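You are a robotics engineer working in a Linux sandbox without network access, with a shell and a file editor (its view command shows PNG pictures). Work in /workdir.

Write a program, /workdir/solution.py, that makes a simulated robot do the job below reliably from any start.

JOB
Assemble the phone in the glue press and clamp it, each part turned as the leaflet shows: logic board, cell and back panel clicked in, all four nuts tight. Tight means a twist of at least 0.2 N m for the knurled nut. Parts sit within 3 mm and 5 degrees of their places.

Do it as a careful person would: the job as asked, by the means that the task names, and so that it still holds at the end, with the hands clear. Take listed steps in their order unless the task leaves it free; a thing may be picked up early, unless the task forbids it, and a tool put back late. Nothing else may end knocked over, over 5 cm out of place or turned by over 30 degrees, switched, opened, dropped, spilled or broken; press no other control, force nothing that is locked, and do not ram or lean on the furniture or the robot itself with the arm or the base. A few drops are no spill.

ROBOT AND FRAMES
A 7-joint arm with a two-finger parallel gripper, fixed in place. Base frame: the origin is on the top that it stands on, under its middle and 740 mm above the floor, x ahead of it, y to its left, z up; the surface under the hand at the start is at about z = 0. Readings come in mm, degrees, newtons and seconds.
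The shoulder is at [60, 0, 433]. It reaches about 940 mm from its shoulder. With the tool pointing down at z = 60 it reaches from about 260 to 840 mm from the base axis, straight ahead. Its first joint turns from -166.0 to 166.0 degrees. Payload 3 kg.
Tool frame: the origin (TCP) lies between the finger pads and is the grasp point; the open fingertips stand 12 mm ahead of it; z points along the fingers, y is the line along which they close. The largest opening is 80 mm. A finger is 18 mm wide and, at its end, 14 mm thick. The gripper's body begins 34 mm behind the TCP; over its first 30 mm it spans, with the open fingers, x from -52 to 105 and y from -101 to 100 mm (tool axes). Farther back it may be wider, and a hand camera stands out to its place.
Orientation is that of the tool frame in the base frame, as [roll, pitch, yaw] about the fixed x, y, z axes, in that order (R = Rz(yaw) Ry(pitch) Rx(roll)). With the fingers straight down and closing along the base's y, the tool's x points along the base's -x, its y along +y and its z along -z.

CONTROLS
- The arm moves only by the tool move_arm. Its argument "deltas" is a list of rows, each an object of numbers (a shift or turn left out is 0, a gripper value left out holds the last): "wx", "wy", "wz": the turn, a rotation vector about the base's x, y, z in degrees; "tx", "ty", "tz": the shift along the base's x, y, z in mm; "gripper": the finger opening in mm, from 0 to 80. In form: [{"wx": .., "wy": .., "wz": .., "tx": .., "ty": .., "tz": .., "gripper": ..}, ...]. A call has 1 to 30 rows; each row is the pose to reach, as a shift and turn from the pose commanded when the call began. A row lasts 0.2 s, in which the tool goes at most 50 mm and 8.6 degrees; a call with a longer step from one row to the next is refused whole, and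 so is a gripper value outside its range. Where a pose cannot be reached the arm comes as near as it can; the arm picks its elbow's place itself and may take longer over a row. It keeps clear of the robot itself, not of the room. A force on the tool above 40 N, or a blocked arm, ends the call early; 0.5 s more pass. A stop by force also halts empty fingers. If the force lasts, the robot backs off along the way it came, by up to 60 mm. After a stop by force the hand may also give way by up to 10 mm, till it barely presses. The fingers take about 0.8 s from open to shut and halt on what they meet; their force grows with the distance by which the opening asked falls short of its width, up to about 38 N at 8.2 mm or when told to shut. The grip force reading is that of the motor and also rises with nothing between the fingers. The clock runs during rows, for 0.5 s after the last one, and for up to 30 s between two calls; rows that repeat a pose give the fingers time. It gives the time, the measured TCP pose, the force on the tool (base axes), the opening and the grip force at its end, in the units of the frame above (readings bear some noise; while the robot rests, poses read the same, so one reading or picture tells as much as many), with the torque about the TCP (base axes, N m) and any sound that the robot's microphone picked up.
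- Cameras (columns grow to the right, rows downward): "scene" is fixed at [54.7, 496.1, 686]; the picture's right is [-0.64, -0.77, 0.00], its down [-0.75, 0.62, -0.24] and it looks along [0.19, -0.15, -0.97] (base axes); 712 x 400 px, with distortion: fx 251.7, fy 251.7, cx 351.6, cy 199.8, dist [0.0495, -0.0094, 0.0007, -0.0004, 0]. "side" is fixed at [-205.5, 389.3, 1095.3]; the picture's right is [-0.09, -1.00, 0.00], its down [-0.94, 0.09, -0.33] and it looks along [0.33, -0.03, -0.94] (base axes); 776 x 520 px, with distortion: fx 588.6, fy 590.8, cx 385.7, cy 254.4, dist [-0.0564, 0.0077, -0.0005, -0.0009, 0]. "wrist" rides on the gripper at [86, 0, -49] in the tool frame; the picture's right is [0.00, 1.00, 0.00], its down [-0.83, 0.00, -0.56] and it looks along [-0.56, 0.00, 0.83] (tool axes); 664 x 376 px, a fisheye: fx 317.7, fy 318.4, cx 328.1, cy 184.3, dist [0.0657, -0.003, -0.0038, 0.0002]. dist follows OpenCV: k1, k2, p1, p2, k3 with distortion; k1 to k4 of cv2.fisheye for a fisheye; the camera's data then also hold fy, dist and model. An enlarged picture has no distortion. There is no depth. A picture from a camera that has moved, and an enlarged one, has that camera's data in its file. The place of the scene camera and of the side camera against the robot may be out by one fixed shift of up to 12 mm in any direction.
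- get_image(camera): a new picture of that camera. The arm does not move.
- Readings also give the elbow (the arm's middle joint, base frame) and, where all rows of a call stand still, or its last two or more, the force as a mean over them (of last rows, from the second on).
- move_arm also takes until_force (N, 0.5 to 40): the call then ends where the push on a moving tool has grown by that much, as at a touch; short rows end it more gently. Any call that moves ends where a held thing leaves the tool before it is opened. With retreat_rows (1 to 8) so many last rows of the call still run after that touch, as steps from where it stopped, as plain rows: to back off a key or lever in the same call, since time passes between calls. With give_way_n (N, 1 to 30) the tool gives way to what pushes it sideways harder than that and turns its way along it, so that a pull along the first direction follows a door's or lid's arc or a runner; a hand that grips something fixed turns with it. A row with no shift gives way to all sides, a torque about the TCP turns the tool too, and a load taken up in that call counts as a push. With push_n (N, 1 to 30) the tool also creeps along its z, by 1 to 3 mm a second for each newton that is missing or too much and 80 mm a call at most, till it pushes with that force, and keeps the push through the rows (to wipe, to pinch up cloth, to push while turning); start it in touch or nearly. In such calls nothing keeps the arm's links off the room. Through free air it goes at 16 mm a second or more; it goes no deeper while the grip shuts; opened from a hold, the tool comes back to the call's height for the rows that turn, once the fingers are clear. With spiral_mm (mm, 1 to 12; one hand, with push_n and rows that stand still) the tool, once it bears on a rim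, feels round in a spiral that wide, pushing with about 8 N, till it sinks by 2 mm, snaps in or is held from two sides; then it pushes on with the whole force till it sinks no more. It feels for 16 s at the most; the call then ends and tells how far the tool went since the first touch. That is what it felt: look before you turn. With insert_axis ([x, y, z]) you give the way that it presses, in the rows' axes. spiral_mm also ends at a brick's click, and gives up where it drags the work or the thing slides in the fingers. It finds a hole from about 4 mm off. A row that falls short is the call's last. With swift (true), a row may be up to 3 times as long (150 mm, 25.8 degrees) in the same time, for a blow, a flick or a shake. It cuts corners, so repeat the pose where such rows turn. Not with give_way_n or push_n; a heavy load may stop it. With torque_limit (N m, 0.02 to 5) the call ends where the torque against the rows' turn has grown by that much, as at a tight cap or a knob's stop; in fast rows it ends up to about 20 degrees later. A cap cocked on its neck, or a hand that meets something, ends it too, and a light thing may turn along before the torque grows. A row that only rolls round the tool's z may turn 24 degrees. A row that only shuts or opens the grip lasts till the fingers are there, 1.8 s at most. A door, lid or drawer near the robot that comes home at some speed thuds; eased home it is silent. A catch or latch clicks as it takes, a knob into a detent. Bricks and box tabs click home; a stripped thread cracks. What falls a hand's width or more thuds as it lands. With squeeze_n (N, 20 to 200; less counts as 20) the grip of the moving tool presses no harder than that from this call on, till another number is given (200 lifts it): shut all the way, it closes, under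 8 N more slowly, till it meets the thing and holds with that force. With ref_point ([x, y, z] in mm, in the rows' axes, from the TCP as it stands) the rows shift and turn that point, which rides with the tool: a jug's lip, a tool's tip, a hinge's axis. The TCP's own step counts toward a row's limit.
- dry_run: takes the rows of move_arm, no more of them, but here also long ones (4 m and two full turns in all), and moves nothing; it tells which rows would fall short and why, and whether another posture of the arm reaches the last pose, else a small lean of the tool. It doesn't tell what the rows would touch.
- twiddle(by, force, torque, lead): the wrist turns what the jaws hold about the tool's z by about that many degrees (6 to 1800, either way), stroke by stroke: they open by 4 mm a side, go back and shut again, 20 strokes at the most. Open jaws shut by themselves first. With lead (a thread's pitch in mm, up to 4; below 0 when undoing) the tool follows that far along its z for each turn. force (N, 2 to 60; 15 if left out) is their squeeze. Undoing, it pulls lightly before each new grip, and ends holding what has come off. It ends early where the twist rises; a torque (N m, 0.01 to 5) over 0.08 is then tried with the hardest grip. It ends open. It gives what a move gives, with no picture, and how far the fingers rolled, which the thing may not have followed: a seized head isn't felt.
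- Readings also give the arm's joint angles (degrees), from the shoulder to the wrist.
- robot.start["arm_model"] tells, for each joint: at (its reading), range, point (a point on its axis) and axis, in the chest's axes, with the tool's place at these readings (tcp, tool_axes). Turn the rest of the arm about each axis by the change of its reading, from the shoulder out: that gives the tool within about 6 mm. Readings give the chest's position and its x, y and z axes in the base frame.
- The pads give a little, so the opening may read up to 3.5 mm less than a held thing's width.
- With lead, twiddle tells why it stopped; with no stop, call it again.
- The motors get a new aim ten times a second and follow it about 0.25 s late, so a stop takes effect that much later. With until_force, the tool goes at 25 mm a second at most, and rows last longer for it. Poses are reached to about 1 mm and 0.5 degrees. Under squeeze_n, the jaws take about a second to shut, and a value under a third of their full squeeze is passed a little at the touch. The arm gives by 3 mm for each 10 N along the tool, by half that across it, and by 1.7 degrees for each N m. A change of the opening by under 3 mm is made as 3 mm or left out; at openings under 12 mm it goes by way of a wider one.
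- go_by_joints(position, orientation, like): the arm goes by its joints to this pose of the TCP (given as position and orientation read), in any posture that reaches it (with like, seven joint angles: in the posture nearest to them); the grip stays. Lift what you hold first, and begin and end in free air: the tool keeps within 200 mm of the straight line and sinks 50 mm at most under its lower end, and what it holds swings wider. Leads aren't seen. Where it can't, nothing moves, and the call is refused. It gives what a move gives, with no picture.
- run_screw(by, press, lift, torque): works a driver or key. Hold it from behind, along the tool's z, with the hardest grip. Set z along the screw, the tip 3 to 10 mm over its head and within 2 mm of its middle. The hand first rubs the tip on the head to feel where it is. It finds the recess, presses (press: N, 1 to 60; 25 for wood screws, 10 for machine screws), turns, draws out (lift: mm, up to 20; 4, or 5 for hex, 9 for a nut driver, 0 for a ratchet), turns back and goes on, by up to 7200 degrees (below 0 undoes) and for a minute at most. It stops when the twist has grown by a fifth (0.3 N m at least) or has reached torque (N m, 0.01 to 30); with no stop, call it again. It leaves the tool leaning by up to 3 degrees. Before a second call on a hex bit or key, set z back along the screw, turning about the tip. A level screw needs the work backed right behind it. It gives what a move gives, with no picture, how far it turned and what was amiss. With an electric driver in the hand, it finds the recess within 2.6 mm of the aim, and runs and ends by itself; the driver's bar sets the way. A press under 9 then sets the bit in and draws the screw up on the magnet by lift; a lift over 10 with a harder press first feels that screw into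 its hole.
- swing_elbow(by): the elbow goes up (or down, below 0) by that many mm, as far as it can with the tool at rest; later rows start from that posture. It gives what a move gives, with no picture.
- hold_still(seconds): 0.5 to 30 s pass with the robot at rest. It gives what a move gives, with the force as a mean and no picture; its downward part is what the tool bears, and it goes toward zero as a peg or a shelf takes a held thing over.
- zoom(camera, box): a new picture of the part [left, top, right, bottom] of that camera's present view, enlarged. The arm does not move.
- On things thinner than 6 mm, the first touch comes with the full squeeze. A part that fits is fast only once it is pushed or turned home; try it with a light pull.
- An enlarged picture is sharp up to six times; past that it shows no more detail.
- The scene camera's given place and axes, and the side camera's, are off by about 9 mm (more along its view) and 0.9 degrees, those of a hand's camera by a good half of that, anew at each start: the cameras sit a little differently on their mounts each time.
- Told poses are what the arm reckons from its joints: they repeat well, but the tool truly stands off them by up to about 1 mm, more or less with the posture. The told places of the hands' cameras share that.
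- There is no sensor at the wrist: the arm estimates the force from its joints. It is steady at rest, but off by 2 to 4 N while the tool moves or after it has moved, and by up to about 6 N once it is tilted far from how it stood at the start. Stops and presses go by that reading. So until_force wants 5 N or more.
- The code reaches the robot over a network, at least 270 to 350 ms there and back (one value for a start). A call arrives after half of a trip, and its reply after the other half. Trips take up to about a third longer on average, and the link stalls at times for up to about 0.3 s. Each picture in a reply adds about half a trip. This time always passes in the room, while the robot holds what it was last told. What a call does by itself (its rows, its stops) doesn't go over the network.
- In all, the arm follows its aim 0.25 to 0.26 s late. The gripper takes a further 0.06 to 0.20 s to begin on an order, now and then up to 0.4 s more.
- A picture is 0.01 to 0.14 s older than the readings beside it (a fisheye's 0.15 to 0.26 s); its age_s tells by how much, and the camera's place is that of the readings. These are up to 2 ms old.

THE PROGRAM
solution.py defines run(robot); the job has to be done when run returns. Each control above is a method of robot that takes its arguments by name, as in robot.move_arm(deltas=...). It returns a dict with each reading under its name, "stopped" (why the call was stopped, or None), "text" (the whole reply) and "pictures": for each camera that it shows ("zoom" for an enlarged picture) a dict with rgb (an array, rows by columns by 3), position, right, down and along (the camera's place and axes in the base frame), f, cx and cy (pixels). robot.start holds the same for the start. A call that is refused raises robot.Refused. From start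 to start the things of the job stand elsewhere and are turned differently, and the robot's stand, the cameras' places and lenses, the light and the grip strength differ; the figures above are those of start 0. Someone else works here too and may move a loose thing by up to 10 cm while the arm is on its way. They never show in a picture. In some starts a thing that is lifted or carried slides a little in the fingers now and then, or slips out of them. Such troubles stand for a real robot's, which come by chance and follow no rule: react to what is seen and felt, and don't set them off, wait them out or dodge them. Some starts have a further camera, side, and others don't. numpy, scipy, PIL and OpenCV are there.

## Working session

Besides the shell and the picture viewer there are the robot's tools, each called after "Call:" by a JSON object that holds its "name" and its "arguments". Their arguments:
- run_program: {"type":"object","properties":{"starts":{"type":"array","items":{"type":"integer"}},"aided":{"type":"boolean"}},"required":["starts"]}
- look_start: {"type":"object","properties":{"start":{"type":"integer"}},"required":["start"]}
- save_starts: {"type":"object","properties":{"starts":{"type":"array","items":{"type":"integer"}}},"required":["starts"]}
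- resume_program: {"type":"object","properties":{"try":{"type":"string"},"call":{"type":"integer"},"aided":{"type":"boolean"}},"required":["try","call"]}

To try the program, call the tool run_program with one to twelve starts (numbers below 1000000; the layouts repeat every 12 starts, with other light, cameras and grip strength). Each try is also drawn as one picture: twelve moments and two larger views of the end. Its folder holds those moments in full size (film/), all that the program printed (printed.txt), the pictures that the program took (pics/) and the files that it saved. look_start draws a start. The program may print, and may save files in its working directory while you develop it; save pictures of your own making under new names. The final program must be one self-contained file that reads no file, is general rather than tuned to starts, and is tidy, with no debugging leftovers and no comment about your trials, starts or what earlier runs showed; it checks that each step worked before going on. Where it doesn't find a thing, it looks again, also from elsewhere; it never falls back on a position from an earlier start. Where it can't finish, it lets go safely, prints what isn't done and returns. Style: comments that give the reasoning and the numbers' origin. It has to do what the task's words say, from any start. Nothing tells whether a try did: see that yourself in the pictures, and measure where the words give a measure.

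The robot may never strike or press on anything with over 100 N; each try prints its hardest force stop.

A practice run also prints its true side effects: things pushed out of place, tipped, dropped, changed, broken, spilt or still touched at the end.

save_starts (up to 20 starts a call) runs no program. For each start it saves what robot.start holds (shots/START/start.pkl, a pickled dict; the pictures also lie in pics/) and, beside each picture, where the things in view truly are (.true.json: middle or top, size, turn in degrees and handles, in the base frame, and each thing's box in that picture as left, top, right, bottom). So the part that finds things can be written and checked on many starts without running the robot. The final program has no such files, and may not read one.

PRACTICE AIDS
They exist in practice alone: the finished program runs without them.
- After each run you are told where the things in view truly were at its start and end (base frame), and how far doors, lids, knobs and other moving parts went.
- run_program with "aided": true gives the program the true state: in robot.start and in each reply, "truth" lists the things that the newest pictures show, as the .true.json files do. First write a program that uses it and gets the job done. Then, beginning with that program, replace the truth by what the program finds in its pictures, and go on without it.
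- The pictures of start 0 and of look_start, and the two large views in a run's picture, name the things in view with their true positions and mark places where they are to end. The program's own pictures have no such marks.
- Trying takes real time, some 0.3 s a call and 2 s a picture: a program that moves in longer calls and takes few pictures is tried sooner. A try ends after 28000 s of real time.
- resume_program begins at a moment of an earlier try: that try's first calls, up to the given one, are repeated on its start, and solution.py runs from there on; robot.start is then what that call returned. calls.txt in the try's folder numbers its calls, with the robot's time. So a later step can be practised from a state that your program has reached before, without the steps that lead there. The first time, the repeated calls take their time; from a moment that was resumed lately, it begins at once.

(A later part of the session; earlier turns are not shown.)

View /workdir/v/a.png

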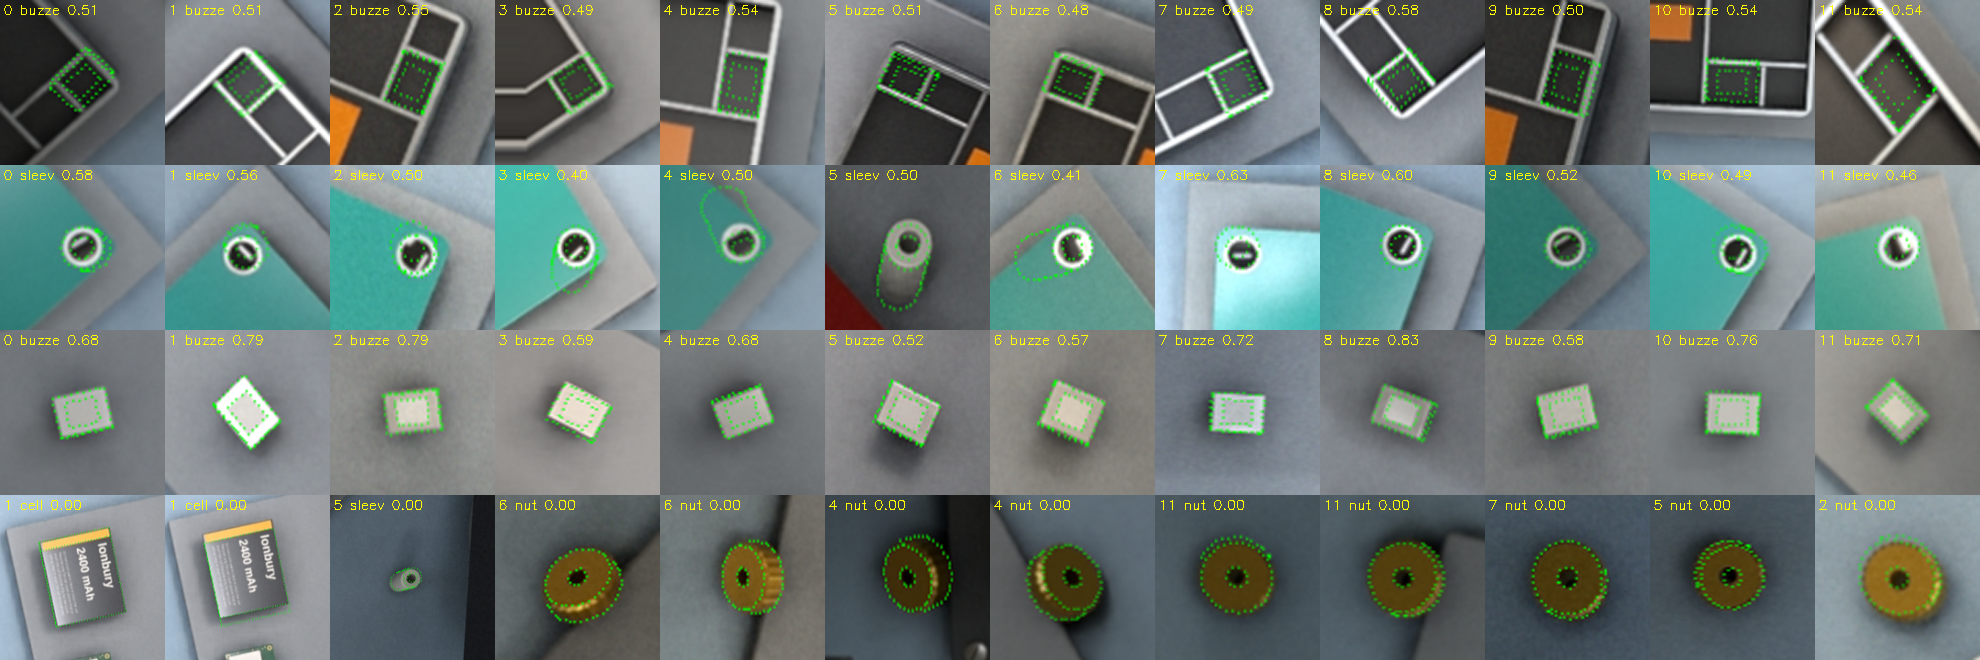

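```bash
cd /workdir && wc -l src/*.py dev/*.py && cat src/a_geom.py src/b_shape.py src/c_fit.py
```

```text
   66 src/a_geom.py
  220 src/b_shape.py
   78 src/c_fit.py
  109 src/d_things.py
   94 src/e_arm.py
  175 src/f_find.py
  141 src/g_room.py
  107 src/h_pilot.py
    7 dev/build.py
   25 dev/lib.py
   33 dev/m1.py
   27 dev/m2.py
   17 dev/m3.py
   36 dev/m4.py
   10 dev/m5.py
   15 dev/m6.py
   20 dev/m7.py
   37 dev/meas.py
   13 dev/mont.py
   81 dev/p1.py
    9 dev/p2.py
   11 dev/p3.py
   27 dev/s1.py
   16 dev/t1.py
   13 dev/t2.py
   16 dev/t3.py
    8 dev/t4.py
   11 dev/t5.py
   11 dev/t6.py
   15 dev/t7.py
   15 dev/t8.py
   18 dev/x1.py
   45 dev/x2.py
   42 dev/x3.py
   15 dev/x4.py
   11 dev/x5.py
   41 dev/xlib.py
 1635 total
import cv2
import numpy as np
from scipy import fft
from scipy.optimize import least_squares
from scipy.spatial.transform import Rotation

# ----------------------------------------------------------------------------
# Poses are 4 x 4 matrices; lengths are in mm and angles in degrees.
# ----------------------------------------------------------------------------

UP = np.array([0.0, 0.0, 1.0])


def pose(x=0.0, y=0.0, z=0.0, yaw=0.0):
    c, s = np.cos(np.radians(yaw)), np.sin(np.radians(yaw))
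    return np.array([[c, -s, 0, x], [s, c, 0, y], [0, 0, 1, z], [0, 0, 0, 1.0]])


def twist(shift=(0, 0, 0), turn=(0, 0, 0)):
    """The pose made of a shift and a rotation vector."""
    m = np.eye(4)
    m[:3, :3] = cv2.Rodrigues(np.radians(np.asarray(turn, float)))[0]
    m[:3, 3] = shift
    return m


def inv(m):
    out = np.eye(4)
    out[:3, :3] = m[:3, :3].T
    out[:3, 3] = -m[:3, :3].T @ m[:3, 3]
    return out


def apply(m, points):
    return np.asarray(points, float) @ m[:3, :3].T + m[:3, 3]


def turn_between(a, b):
    """The rotation vector, in base axes, that turns pose a into pose b."""
    return Rotation.from_matrix(b[:3, :3] @ a[:3, :3].T).as_rotvec(degrees=True)


def shifted(m, shift):
    out = m.copy()
    out[:3, 3] += shift
    return out


def yaw_of(m):
    return float(np.degrees(np.arctan2(m[1, 0] - m[0, 1], m[0, 0] + m[1, 1])))


def tilt_of(m):
    return float(np.degrees(np.arccos(np.clip(m[2, 2], -1, 1))))


def wrap(angle, period=360.0):
    return (angle + period / 2) % period - period / 2


def unit(v):
    return v / np.maximum(np.linalg.norm(v, axis=-1, keepdims=True), 1e-9)


def norm(v):
    return float(np.linalg.norm(v))
# ----------------------------------------------------------------------------
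# Shapes: what a thing's edges are, and which of them an eye can see.
# ----------------------------------------------------------------------------


def rect(sx, sy, x=0.0, y=0.0, r=0.0):
    """A rectangle's outline, counter-clockwise, with corners rounded by r."""
    arc = np.radians([0, 30, 60, 90] if r else [0])
    return np.array([(x + i * (sx / 2 - r) + r * np.cos(a + k * np.pi / 2),
                      y + j * (sy / 2 - r) + r * np.sin(a + k * np.pi / 2))
                     for k, (i, j) in enumerate([(1, 1), (-1, 1), (-1, -1), (1, -1)]) for a in arc])


def circle(d, x=0.0, y=0.0, n=24):
    a = np.arange(n) * 2 * np.pi / n
    r = d / 2 * (1 + (np.pi / n) ** 2 / 3)      # the polygon then has the circle's mean radius
    return np.c_[x + r * np.cos(a), y + r * np.sin(a)]


def at_height(outline, z):
    return np.c_[outline, np.full(len(outline), float(z))]


def skin(low, high, step):
    """Points all over the faces of a box."""
    ticks = [np.linspace(a, b, int((b - a) / step) + 2) for a, b in zip(low, high)]
    points = np.stack(np.meshgrid(*ticks), -1).reshape(-1, 3)
    return points[((points == low) | (points == high)).any(1)]


class Shape:
    """Upright convex prisms, and lines drawn on their faces."""

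    def __init__(self):
        self.edges = []     # start, end, the two faces' normals, 1 if seen only as an outline
        self.solids = []    # planes (normal, offset) that bound each prism

    def line(self, outline, z, closed=True, facing=1.0):
        p = at_height(np.asarray(outline, float), z)
        for a, b in zip(p, np.roll(p, -1, 0) if closed else p[1:]):
            self.edges.append(np.r_[a, b, UP * facing, UP * facing, 0])
        return self

    def prism(self, outline, z0, z1, show="top side foot"):
        low, high = at_height(outline, z0), at_height(outline, z1)
        along = np.roll(low, -1, 0) - low
        out = unit(np.cross(along, UP))
        for k in range(len(low)):
            j = (k + 1) % len(low)
            if "top" in show:
                self.edges.append(np.r_[high[k], high[j], UP, out[k], 0])
            if "foot" in show:
                self.edges.append(np.r_[low[k], low[j], -UP, out[k], 0])
            if "side" in show:
                self.edges.append(np.r_[low[k], high[k], out[k - 1], out[k], len(low) > 4])
        self.solids.append(np.vstack([np.c_[out, (out * low).sum(1)], [0, 0, 1, z1], [0, 0, -1, -z0]]))
        return self

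    def add(self, other, place=np.eye(4), edges=True):
        """Take in another shape, either whole or only as something that hides."""
        for s in other.solids:
            n = s[:, :3] @ place[:3, :3].T
            self.solids.append(np.c_[n, s[:, 3] + n @ place[:3, 3]])
        if edges:
            e, turn = np.array(other.edges), place[:3, :3].T
            self.edges += list(np.c_[apply(place, e[:, :3]), apply(place, e[:, 3:6]),
                                     e[:, 6:9] @ turn, e[:, 9:12] @ turn, e[:, 12]])
        return self

    @property
    def length(self):
        e = np.array(self.edges)
        return np.linalg.norm(e[:, 3:6] - e[:, :3], axis=1).sum()

    def _outside(self, points, solids):
        planes = np.vstack(solids)
        firsts = np.cumsum([0] + [len(s) for s in solids[:-1]])
        return np.maximum.reduceat(planes[:, :3] @ points.T - planes[:, 3:], firsts)

    def distance(self, points):
        """How far each point lies outside the solids (less than the true distance near corners)."""
        return self._outside(points, self.solids).min(0)

    def least(self, points):
        """The least of those distances, up to 30 mm."""
        middle = points.mean(0, keepdims=True)
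        reach = np.linalg.norm(points - middle, axis=1).max() + 30
        near = [s for s, d in zip(self.solids, self._outside(middle, self.solids)[:, 0]) if d < reach]
        return min(30.0, self._outside(points, near).min()) if near else 30.0

    def hides(self, points, eye):
        hidden = np.zeros(len(points), bool)
        for s in self.solids:
            # Clip each line of sight by the solid, shrunk so that an edge does not hide itself.
            depth = points @ s[:, :3].T - s[:, 3] + 0.05
            rate = (eye - points) @ s[:, :3].T
            t = -depth / np.where(np.abs(rate) < 1e-9, 1e-9, rate)
            hidden |= np.where(rate < 0, t, 0).max(1).clip(0) < np.where(rate >= 0, t, 1).min(1).clip(None, 1)
        return hidden

    def pick(self, eye, step):
        """Spots on the edges that the eye sees, as edge numbers and fractions of their lengths."""
        e = np.array(self.edges)
        to_eye = eye - (e[:, :3] + e[:, 3:6]) / 2
        first, second = (to_eye * e[:, 6:9]).sum(1) > 0, (to_eye * e[:, 9:12]).sum(1) > 0
        length = np.linalg.norm(e[:, 3:6] - e[:, :3], axis=1) * np.where(e[:, 12], first ^ second, first | second)
        ends = np.cumsum(length)
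        spots = np.arange(step / 2, ends[-1], step)
        k = np.searchsorted(ends, spots)
        part = 1 - (ends[k] - spots) / length[k]
        keep = ~self.hides(self.spots(k, part)[0], eye)
        return k[keep], part[keep]

    def spots(self, k, part):
        e = np.array(self.edges)[k]
        along = e[:, 3:6] - e[:, :3]
        return e[:, :3] + along * part[:, None], unit(along)

    def seen(self, eye, step):
        """Points and directions of the visible edges."""
        return self.spots(*self.pick(eye, step))


# ----------------------------------------------------------------------------
# Pictures, and fitting shapes to their edges.
# ----------------------------------------------------------------------------


def sample(image, uv):
    """The picture's values at any array of pixel places."""
    flat = uv.reshape(-1, 2).astype(np.float32)
    rows = -(-len(flat) // 1024) or 1           # cv2.remap takes under 32768 places a side
    grid = np.zeros((rows * 1024, 2), np.float32)
    grid[:len(flat)] = flat
    got = cv2.remap(image, grid.reshape(rows, 1024, 2), None, cv2.INTER_LINEAR, borderMode=cv2.BORDER_REPLICATE)
    return got.reshape(rows * 1024, -1)[:len(flat)].reshape(uv.shape[:-1] + image.shape[2:])


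class View:
    """A picture with its camera. `fix` corrects the camera's told place, in its own axes."""

    def __init__(self, picture, fix=np.eye(4), hand=None):
        self.rgb = np.asarray(picture["rgb"])
        self.told = np.eye(4)
        axes = np.c_[picture["right"], picture["down"], picture["along"]]
        self.told[:3, :3] = Rotation.from_matrix(axes).as_matrix()
        self.told[:3, 3] = picture["position"]
        self.camera = self.told @ fix
        self.f = np.array([picture["f"], picture.get("fy", picture["f"])])
        self.centre = np.array([picture["cx"], picture["cy"]])
        self.model, self.dist = picture.get("model"), picture.get("dist")
        self.size = np.array(self.rgb.shape[1::-1])
        self.hand = hand or Shape()         # the fingers and what they hold
        self._tones = {}

    @property
    def eye(self):
        return self.camera[:3, 3]

    def project(self, points):
        c = apply(inv(self.camera), points)
        xy = c[..., :2] / np.maximum(c[..., 2:], 1e-3)
        r = np.linalg.norm(xy, axis=-1, keepdims=True) + 1e-9
        if self.model == "fisheye":
            t, k = np.arctan(r), self.dist
            xy = xy / r * t * (1 + k[0] * t ** 2 + k[1] * t ** 4 + k[2] * t ** 6 + k[3] * t ** 8)
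        elif self.model:
            k1, k2, p1, p2, k3 = self.dist
            r2, x, y = np.minimum(r, 2.2) ** 2, xy[..., :1], xy[..., 1:]    # the series folds back far out
            xy = xy * (1 + k1 * r2 + k2 * r2 ** 2 + k3 * r2 ** 3) + (r < 2.2) * np.concatenate(
                [2 * p1 * x * y + p2 * (r2 + 2 * x * x), p1 * (r2 + 2 * y * y) + 2 * p2 * x * y], -1)
        return xy * self.f + self.centre

    def inside(self, uv, margin=2):
        return ((uv >= margin) & (uv <= self.size - 1 - margin)).all(-1)

    def shows(self, points, screen=None, margin=2):
        seen = self.inside(self.project(points), margin) & ~self.hand.hides(points, self.eye)
        return seen if screen is None else seen & ~screen.hides(points, self.eye)

    def scale(self, point):
        """Pixels to a millimetre at that point."""
        return self.f[0] / norm(point - self.eye)

    def field(self):
        """The middle and the width of a square on the table that takes in an undistorted picture."""
        rays = np.c_[(rect(*self.size) + self.size / 2 - self.centre) / self.f, np.ones(4)] @ self.camera[:3, :3].T
        rays = unit(rays)
        corners = self.eye[:2] + rays[:, :2] * self.eye[2] / np.maximum(-rays[:, 2:], 0.6)
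        return (corners.max(0) + corners.min(0)) / 2, np.ptp(corners, axis=0).max()

    def tones(self, blur):
        """Log colours: in them an edge is as strong in shade as in light."""
        if blur not in self._tones:
            smooth = cv2.GaussianBlur(self.rgb.astype(np.float32), (0, 0), blur)
            self._tones[blur] = np.log(smooth + 40)
        return self._tones[blur]

    def normals(self, points, directions):
        uv = self.project(points)
        along = unit(self.project(points + 0.2 * directions) - uv)
        return uv, np.stack([-along[..., 1], along[..., 0]], -1)

    def find_edges(self, points, directions, reach):
        """For each edge point, the likeliest edge within `reach` pixels across it: place, normal, weight."""
        uv, n = self.normals(points, directions)
        blur = 0.8 if reach < 5 else 1.4
        steps = np.arange(-np.ceil(reach) - 1, np.ceil(reach) + 1.1, 0.5)
        side = np.stack([n[:, 1], -n[:, 0]], -1)
        lanes = sum(sample(self.tones(blur), (uv + k * side)[:, None] + steps[:, None] * n[:, None])
                    for k in (-1.5, 0, 1.5)) / 3
        slope = np.linalg.norm(lanes[:, 2:] - lanes[:, :-2], axis=2) * blur
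        left, mid, right = slope[:, :-2], slope[:, 1:-1], slope[:, 2:]
        # Of the clear peaks, prefer the near one: a thin part shows two edges side by side.
        worth = mid / (mid + 0.03) * ((mid >= left) & (mid > right)) / (1 + (steps[2:-2] / reach) ** 2 * 1.5)
        rows, k = np.arange(len(uv)), worth.argmax(1)
        a, b, c = left[rows, k], mid[rows, k], right[rows, k]
        offset = steps[2:-2][k] + 0.25 * (a - c) / np.minimum(a - 2 * b + c, -1e-9)
        weight = (b / (b + 0.03)) ** 2 * (worth[rows, k] > 0) * self.inside(uv, reach + 2)
        return uv + n * np.where(weight > 0, offset, 0)[:, None], n, weight
def descend(shape, guess, views, spread, reaches, screen, start):
    """From `start`, find the edges within each reach in turn, and move the shape onto them by least squares."""
    # Each picture's told place is steady to about 0.1 mm, so the views may shift against each other by that.
    prior = np.r_[spread[:3], np.radians(spread[3:]), np.full(3 * len(views), 0.12)]
    x = np.r_[apply(inv(guess), start[:3, 3]), np.radians(turn_between(np.eye(4), inv(guess) @ start)),
              np.zeros(3 * len(views))]
    own = x[6:].reshape(-1, 3)
    place, support = start, 0.0
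    for reach in reaches:
        found = []
        for view, off in zip(views, own):
            scale = view.scale(place[:3, 3])
            points, along = shape.seen(apply(inv(place), view.eye), max(shape.length / 900, 3 / scale))
            keep = view.shows(apply(place, points), screen, 6)
            points, along, pixels = points[keep], along[keep] @ place[:3, :3].T, max(2.5, reach * scale)
            found.append((points, pixels) + view.find_edges(apply(place, points) + off, along, pixels))
        if sum(len(f[0]) for f in found) < 12:
            return place, 0.0
        for _ in range(3):
            normal, pull, hits = np.diag(prior ** -2.0), -x / prior ** 2, []
            for k, (view, (points, pixels, uv, n, weight)) in enumerate(zip(views, found)):
                p = apply(place, points) + own[k]
                seen = view.project(p)
                miss = ((uv - seen) * n).sum(1)
                g = np.stack([((view.project(p + 0.01 * e) - seen) * n).sum(1) / 0.01 for e in np.eye(3)], 1)
                rows = np.zeros((len(p), len(x)))
                rows[:, :6] = np.c_[g @ guess[:3, :3], np.cross(p - place[:3, 3], g) @ guess[:3, :3]]
                rows[:, 6 + 3 * k:9 + 3 * k] = g
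                # An edge is found to 0.4 px and known to 0.05 mm; neighbours err alike, so 40 count at most.
                noise = 0.4 ** 2 + (0.05 * view.scale(place[:3, 3])) ** 2
                w = weight / (1 + (4 * miss / pixels) ** 2) / noise / max(1, len(p) / 40)
                normal += rows.T @ (rows * w[:, None])
                pull += rows.T @ (w * miss)
                hits.append(np.minimum(1, 2 * weight) * (miss ** 2 < 6 * noise))
            x += np.linalg.solve(normal, pull)
            place = guess @ twist(x[:3], np.degrees(x[3:6]))
            support = float(np.concatenate(hits).mean())
    return place, support


def fit(shape, guess, views, spread, screen=None, enough=0.8, tries=8):
    """The pose at which the shape's edges lie on those in the pictures, and the share of them that do.

    spread: how far off the guess may be, as standard deviations along and about its own axes.
    screen: a shape, in the base frame, that hides parts of this one; each view brings its own fingers.
    Edges that run side by side can trap the fit, so it starts anew nearby till the share is enough.
    """
    spread, dice = np.array(spread, float), np.random.default_rng(0)
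    reaches = [r for r in (6, 4, 3, 2) if r <= 1.5 * spread[:3].max()] + [1.5, 1, 0.6, 0.4]
    best = descend(shape, guess, views, spread, reaches, screen, guess)
    for k in range(tries - 1):
        if best[1] >= enough:
            break
        # By turns: anywhere about the best pose, or nearer or farther along the line of sight.
        jolt = dice.normal(size=6) * spread * 0.6
        if k % 2 == 0:
            sight = unit(apply(inv(best[0]), views[0].eye))
            jolt = np.r_[sight / norm(sight / spread[:3]) * (0.8 if k % 4 else -0.8), 0, 0, 0]
        start = (best[0] if k < 4 else guess) @ twist(jolt[:3], jolt[3:])
        best = max(best, descend(shape, guess, views, spread, reaches[len(reaches) > 5:], screen, start),
                   key=lambda found: found[1])
    return best


def calibrate(views, places):
    """The camera's error on its mount, and the press's pose, from where the press seemed to be in each view."""
    corners = at_height(rect(150, 100), 20)
    seen = [apply(inv(view.camera) @ place, corners) for view, place in zip(views, places)]
    first = pose(*places[0][:2, 3], 0, yaw_of(places[0]))

    def misses(x):
        press = apply(first @ twist(x[6:9], x[9:]), corners)
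        apart = [apply(view.told @ twist(x[:3], x[3:6]), s) - press for view, s in zip(views, seen)]
        # The mount is off by some 5 mm and 0.5 degrees, and the press stands level on the table.
        return np.r_[np.ravel(apart) / 0.5, x / (5, 5, 5, 0.5, 0.5, 0.5, 50, 50, 0.5, 0.1, 0.1, 10)]

    best = least_squares(misses, np.zeros(12), loss="soft_l1")
    return twist(best.x[:3], best.x[3:6]), first @ twist(best.x[6:9], best.x[9:]), np.abs(best.fun[:-12]).max() * 0.5
```

```bash
cd /workdir && cat src/d_things.py src/e_arm.py
```

```text
# ----------------------------------------------------------------------------
# The things. Their sizes are measured from close pictures. Each has its origin in
# the middle of its underside, and its axes are those of the press once it is built
# in: x along the phone, away from the arrow.
# ----------------------------------------------------------------------------

CORNERS = [(-1, 1), (1, -1), (-1, -1), (1, 1)]      # crosswise, the order in which one tightens a clamp
STUDS = [(38 * i, 47 * j) for i, j in CORNERS]
BASE_TOP, PAD_TOP, GUIDE_TOP, STUD_TOP = 12.0, 15.0, 30.4, 58.6
FLOOR = PAD_TOP + 3.0                               # of the chassis in the press


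def block(sx, sy, height, r=0.0):
    return Shape().prism(rect(sx, sy, r=r), 0, height)


def press_shape():
    s = Shape().prism(rect(189.4, 129.4), 0, BASE_TOP, "top").prism(rect(124, 58), BASE_TOP, PAD_TOP, "top")
    s.line([(-72.5, -12.4), (-72.5, 12.4), (-89.8, 0)], BASE_TOP)
    bevel = GUIDE_TOP - 1.6                         # the guides lead in by 1.5 mm
    for i in (1, -1):
        s.prism(rect(3.7, 69.2, i * 65.8), BASE_TOP, GUIDE_TOP, "top")
        s.prism(rect(5.2, 69.2, i * 65), BASE_TOP, bevel, "")
        s.line([(i * 62.4, -29.4), (i * 62.4, 29.4)], bevel, False)
    for i, j in CORNERS:
        s.prism(rect(12.1, 3.7, i * 56.35, j * 32.75), BASE_TOP, GUIDE_TOP, "")
        s.line(np.array([(62.4, 34.6), (50.3, 34.6), (50.3, 30.9), (62.4, 30.9)]) * (i, j), GUIDE_TOP, False)
        s.prism(rect(12.1, 5.2, i * 56.35, j * 32), BASE_TOP, bevel, "")
        s.line([(i * 62.4, j * 29.4), (i * 50.3, j * 29.4)], bevel, False)
        s.line(circle(7.6, 86 * i, 56 * j, 12), BASE_TOP + 1.5)
    for x, y in STUDS:
        s.prism(circle(6, x, y, 12), BASE_TOP, 35.7, "").prism(circle(6, x, y, 12), 35.7, STUD_TOP - 1, "side foot")
        s.line(circle(4, x, y, 12), STUD_TOP)
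    return s


def chassis_shape():
    s = Shape().prism(rect(124, 58, r=4), 0, 3, "foot").line(rect(124, 58, r=4), 8).line(rect(120, 54), 8)
    for i in (1, -1):
        s.prism(rect(2, 54, i * 61), 3, 8, "").prism(rect(120, 2, 0, i * 28), 3, 8, "")
    for rib in (rect(1.5, 54, -25.25), rect(1.5, 54, 40.85), rect(34, 1.5, -43, 12.25),
                rect(18.4, 1.5, 50.8, -5.25), rect(1.5, 14, -45.3, 20)):
        s.prism(rib, 3, 5.3, "top")
    return s.line(rect(56.5, 12.2, 8), 3)


def board_shape(sx, sy, hole, chips):
    s = block(sx, sy, 2.1)
    for outline, top in chips:
        s.prism(outline, 2.1, top)
    for i, j in CORNERS:
        s.line(circle(3.5, hole[0] * i, hole[1] * j, 12), 2.1)
    return s


class Kind:
    """What is known of a kind of thing.

    paint: patches (outline, colour) of its top, the most telling one first.
    period: the turn after which it looks the same again; 0 for a round thing.
    bite: how far below its top the fingertips take it.
    """

    def __init__(self, name, shape, paint, period, bite=0.0, count=1):
        self.name, self.shape, self.paint = name, shape, paint
        self.period, self.bite, self.count = period, bite, count
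        corners = np.array(shape.edges)[:, :6].reshape(-1, 3)
        self.size = np.r_[2 * corners[:, :2].max(0), corners[:, 2].max()]
        self.radius = np.hypot(*corners[:, :2].T).max()
        self.top = self.size[2]
        outline = rect(*self.size[:2]) if period else circle(self.size[0], n=12)
        self.hull = Shape().prism(outline, 0, self.top)
        self.skin = skin(self.size * (-0.5, -0.5, 0), self.size * (0.5, 0.5, 1), 5)


# Colours as the wrist camera shows them in plain light; only hue and saturation are used.
GREY, BLUE, GREEN, TEAL = (128, 128, 128), (55, 85, 135), (60, 105, 75), (58, 150, 143)
RED, ORANGE, YELLOW, BEIGE = (170, 62, 56), (215, 135, 70), (160, 130, 60), (170, 163, 137)

PRESS = Kind("press", press_shape(), [(rect(110, 44), BLUE), (rect(5, 8, -77), YELLOW), (rect(12, 90, 81), GREY)], 360)
PRESS.top = PAD_TOP - 1         # it is known by its base and pad, not by its studs
CHASSIS = Kind("chassis", chassis_shape(), [(rect(50, 8, 8), ORANGE), (rect(50, 12, 8, 17), GREY),
                                            (rect(50, 12, 8, -17), GREY)], 360, 5)
CAMERA = Kind("camera", block(12.8, 12.8, 3.7).prism(circle(10), 3.7, 4.9).line(circle(5.4), 4.9),
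              [(rect(1.5, 1.5, 4.9 * i, 4.9 * j), YELLOW) for i, j in CORNERS] + [(rect(6, 6), GREY)], 90, 3)
BUZZER = Kind("buzzer", block(17.2, 12.8, 4.4).line(rect(10, 8), 4.5), [(rect(15, 11), GREY)], 180, 2.5)
SPEAKER = Kind("speaker", block(17.1, 19.8, 4.6).line(rect(10.4, 14.2, r=5.15), 4.6),
               [(rect(1.5, 17, 7 * i), RED) for i in (1, -1)] + [(rect(6, 8), GREY)], 180, 3)
PORT = Kind("port board", board_shape(17.1, 30.3, (6.1, 12.4), [(rect(8, 10, -3, 7), 4.2), (rect(7, 8, 3.5, -10), 3.8)]),
            [(rect(5, 14, 5, 3), BLUE), (rect(5, 10, -4.5, -5), BLUE), (rect(5, 7, -3, 7), GREY),
             (rect(4, 5, 3.5, -10), GREY)], 360, 3)
LOGIC = Kind("logic board",
             board_shape(32.8, 37.3, (14, 16), [(rect(15.2, 24, -7.2, -4), 4), (rect(8.6, 20, 9.6, 6), 4.35)]),
             [(rect(12, 6, -4, 14), GREEN), (rect(8, 8, 7, -11), GREEN), (rect(12, 20, -7.2, -4), GREY),
              (rect(5, 16, 9.6, 6), ORANGE)], 360, 3)
CELL = Kind("cell", block(63.4, 52.8, 4.5).line([(-25.4, -26.4), (-25.4, 26.4)], 4.5, False),
            [(rect(3, 46, -28.5), YELLOW), (rect(50, 46, 3), GREY)], 360, 2.7)
PANEL = Kind("back panel", block(124, 58, 1.5, 4).line(circle(13, -53.3, 20), 1.5).line(circle(9.5, -53.3, 20), 1.5),
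             [(rect(86, 50), TEAL), (rect(5, 5, 53.3, -20), TEAL), (rect(5, 5, -53.3, 20), GREY)], 360, 4)
PLATE = Kind("pressure plate", Shape().prism(rect(123, 57, r=4), 0, 3, "foot").prism(rect(123, 57, r=4), 3, 10),
             [(rect(112, 48), BEIGE)], 180, 7)
SLEEVE = Kind("sleeve", Shape().prism(circle(15), 0, 22.5, "side foot").line(circle(14), 23).line(circle(7.2), 23),
              [(rect(9, 9), GREY)], 0, 10, 4)
BAR = Kind("bar", block(20, 118, 10, 3).line(circle(7.2, 0, 47), 10).line(circle(7.2, 0, -47), 10),
           [(rect(14, 80), RED)], 180, 6.5, 2)
NUT = Kind("nut", Shape().prism(circle(14), 0, 5, "side foot").prism(circle(25.5), 5, 12, "side foot")
           .line(circle(22.9), 13).line(circle(6.5), 13),
           [(rect(4, 12, 7 * i), YELLOW) for i in (1, -1)], 0, 4, 4)
KINDS = [CHASSIS, CAMERA, BUZZER, SPEAKER, PORT, LOGIC, CELL, PANEL, PLATE, SLEEVE, BAR, NUT]
# ----------------------------------------------------------------------------
# The arm: its geometry, and the calls that move it.
# ----------------------------------------------------------------------------

TIP = 12.0      # the fingertips stand this far ahead of the TCP
MOUNT = np.array([[0, -0.8269, -0.5624, 86], [1, 0, 0, 0], [0, -0.5624, 0.8269, -48.6], [0, 0, 0, 1]])


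def hand(at, yaw, pitch=0.0, roll=0.0):
    """A tool pose with the fingers down and the camera's side toward yaw; pitch swings the fingers that way."""
    return pose(*at, yaw) @ np.diag([1.0, -1, -1, 1]) @ twist(turn=(0, pitch, 0)) @ twist(turn=(roll, 0, 0))


def jaw_middle(gap):
    """The jaws' middle wanders along the tool's y as they open, as pictures of the fingers show."""
    return -0.018 * gap


def between(a, b, share):
    m = twist(turn=turn_between(a, b) * share) @ a
    m[:3, 3] = a[:3, 3] + (b[:3, 3] - a[:3, 3]) * share
    return m


def finger_screen(gap):
    """The fingers in the tool frame, a little oversize, as something that hides."""
    s = Shape()
    for i in (1, -1):
        for thick, z0, z1 in ((15.5, -7, 12.5), (27, -34, -7)):
            s.prism(rect(19.5, thick + 1, 0, jaw_middle(gap) + i * (gap / 2 + thick / 2 - 0.5)), z0, z1, "")
    return s


class Arm:
    def __init__(self, robot):
        self.robot = robot
        self.fix = np.eye(4)            # of the wrist camera on its mount
        self.lens = View(robot.start["pictures"]["wrist"])
        self.note(robot.start)
        self.aim = self.tcp             # the pose last commanded: rows count from it

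    def note(self, reply):
        self.reply = reply
        self.tcp = np.eye(4)
        self.tcp[:3, :3] = Rotation.from_euler("xyz", reply["orientation"], degrees=True).as_matrix()
        self.tcp[:3, 3] = reply["position"]
        self.joints = np.array(reply["joint angles"], float)
        self.gap = reply["finger_gap"]
        return reply

    def rows(self, poses):
        return [dict(zip(("tx", "ty", "tz", "wx", "wy", "wz"),
                         np.r_[p[:3, 3] - self.aim[:3, 3], turn_between(self.aim, p)].tolist())) for p in poses]

    def move(self, *goals, step=45.0, gap=None, rest=1, **options):
        """Go through the poses in straight lines, `step` mm a row. True if the arm got to the last."""
        path = [self.aim]
        for goal in goals:
            last = path[-1]
            n = int(max(norm(goal[:3, 3] - last[:3, 3]) / step, norm(turn_between(last, goal)) / 8)) + 1
            path += [between(last, goal, (k + 1) / n) for k in range(n)]
        path = path[1:] + [path[-1]] * rest
        while path:
            part, path = path[:30], path[30:]
            rows = [row if gap is None else dict(row, gripper=float(gap)) for row in self.rows(part)]
            reply = self.note(self.robot.move_arm(deltas=rows, **options))
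            if reply["stopped"] or "out of reach" in reply["text"]:
                self.aim = self.tcp
                return False
            self.aim = part[-1]
        return True

    def grip(self, gap, **options):
        return self.move(self.aim, gap=gap, **options)

    def go_by_joints(self, goal, like):
        try:
            self.note(self.robot.go_by_joints(
                position=goal[:3, 3].tolist(), like=np.asarray(like, float).tolist(),
                orientation=Rotation.from_matrix(goal[:3, :3]).as_euler("xyz", degrees=True).tolist()))
        except self.robot.Refused:
            return False
        there = not self.reply["stopped"] and norm(self.tcp[:3, 3] - goal[:3, 3]) < 3
        self.aim = goal if there else self.tcp
        return there

    def look(self, point, field):
        """An enlarged picture from the wrist camera that takes in `field` mm round the point."""
        self.lens.camera = self.tcp @ MOUNT @ self.fix
        half = np.clip(field / 2 * self.lens.scale(point), self.lens.size[0] / 12, 200)    # sharp up to six times
        middle = np.clip(self.lens.project(np.asarray(point, float)), (half, 20), self.lens.size - (half, 20))
        box = np.r_[middle - (half, 20), middle + (half, 20)]
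        picture = self.robot.zoom(camera="wrist", box=[int(b) for b in box])["pictures"]["zoom"]
        return View(picture, self.fix, Shape().add(finger_screen(self.gap), self.tcp, False))
```

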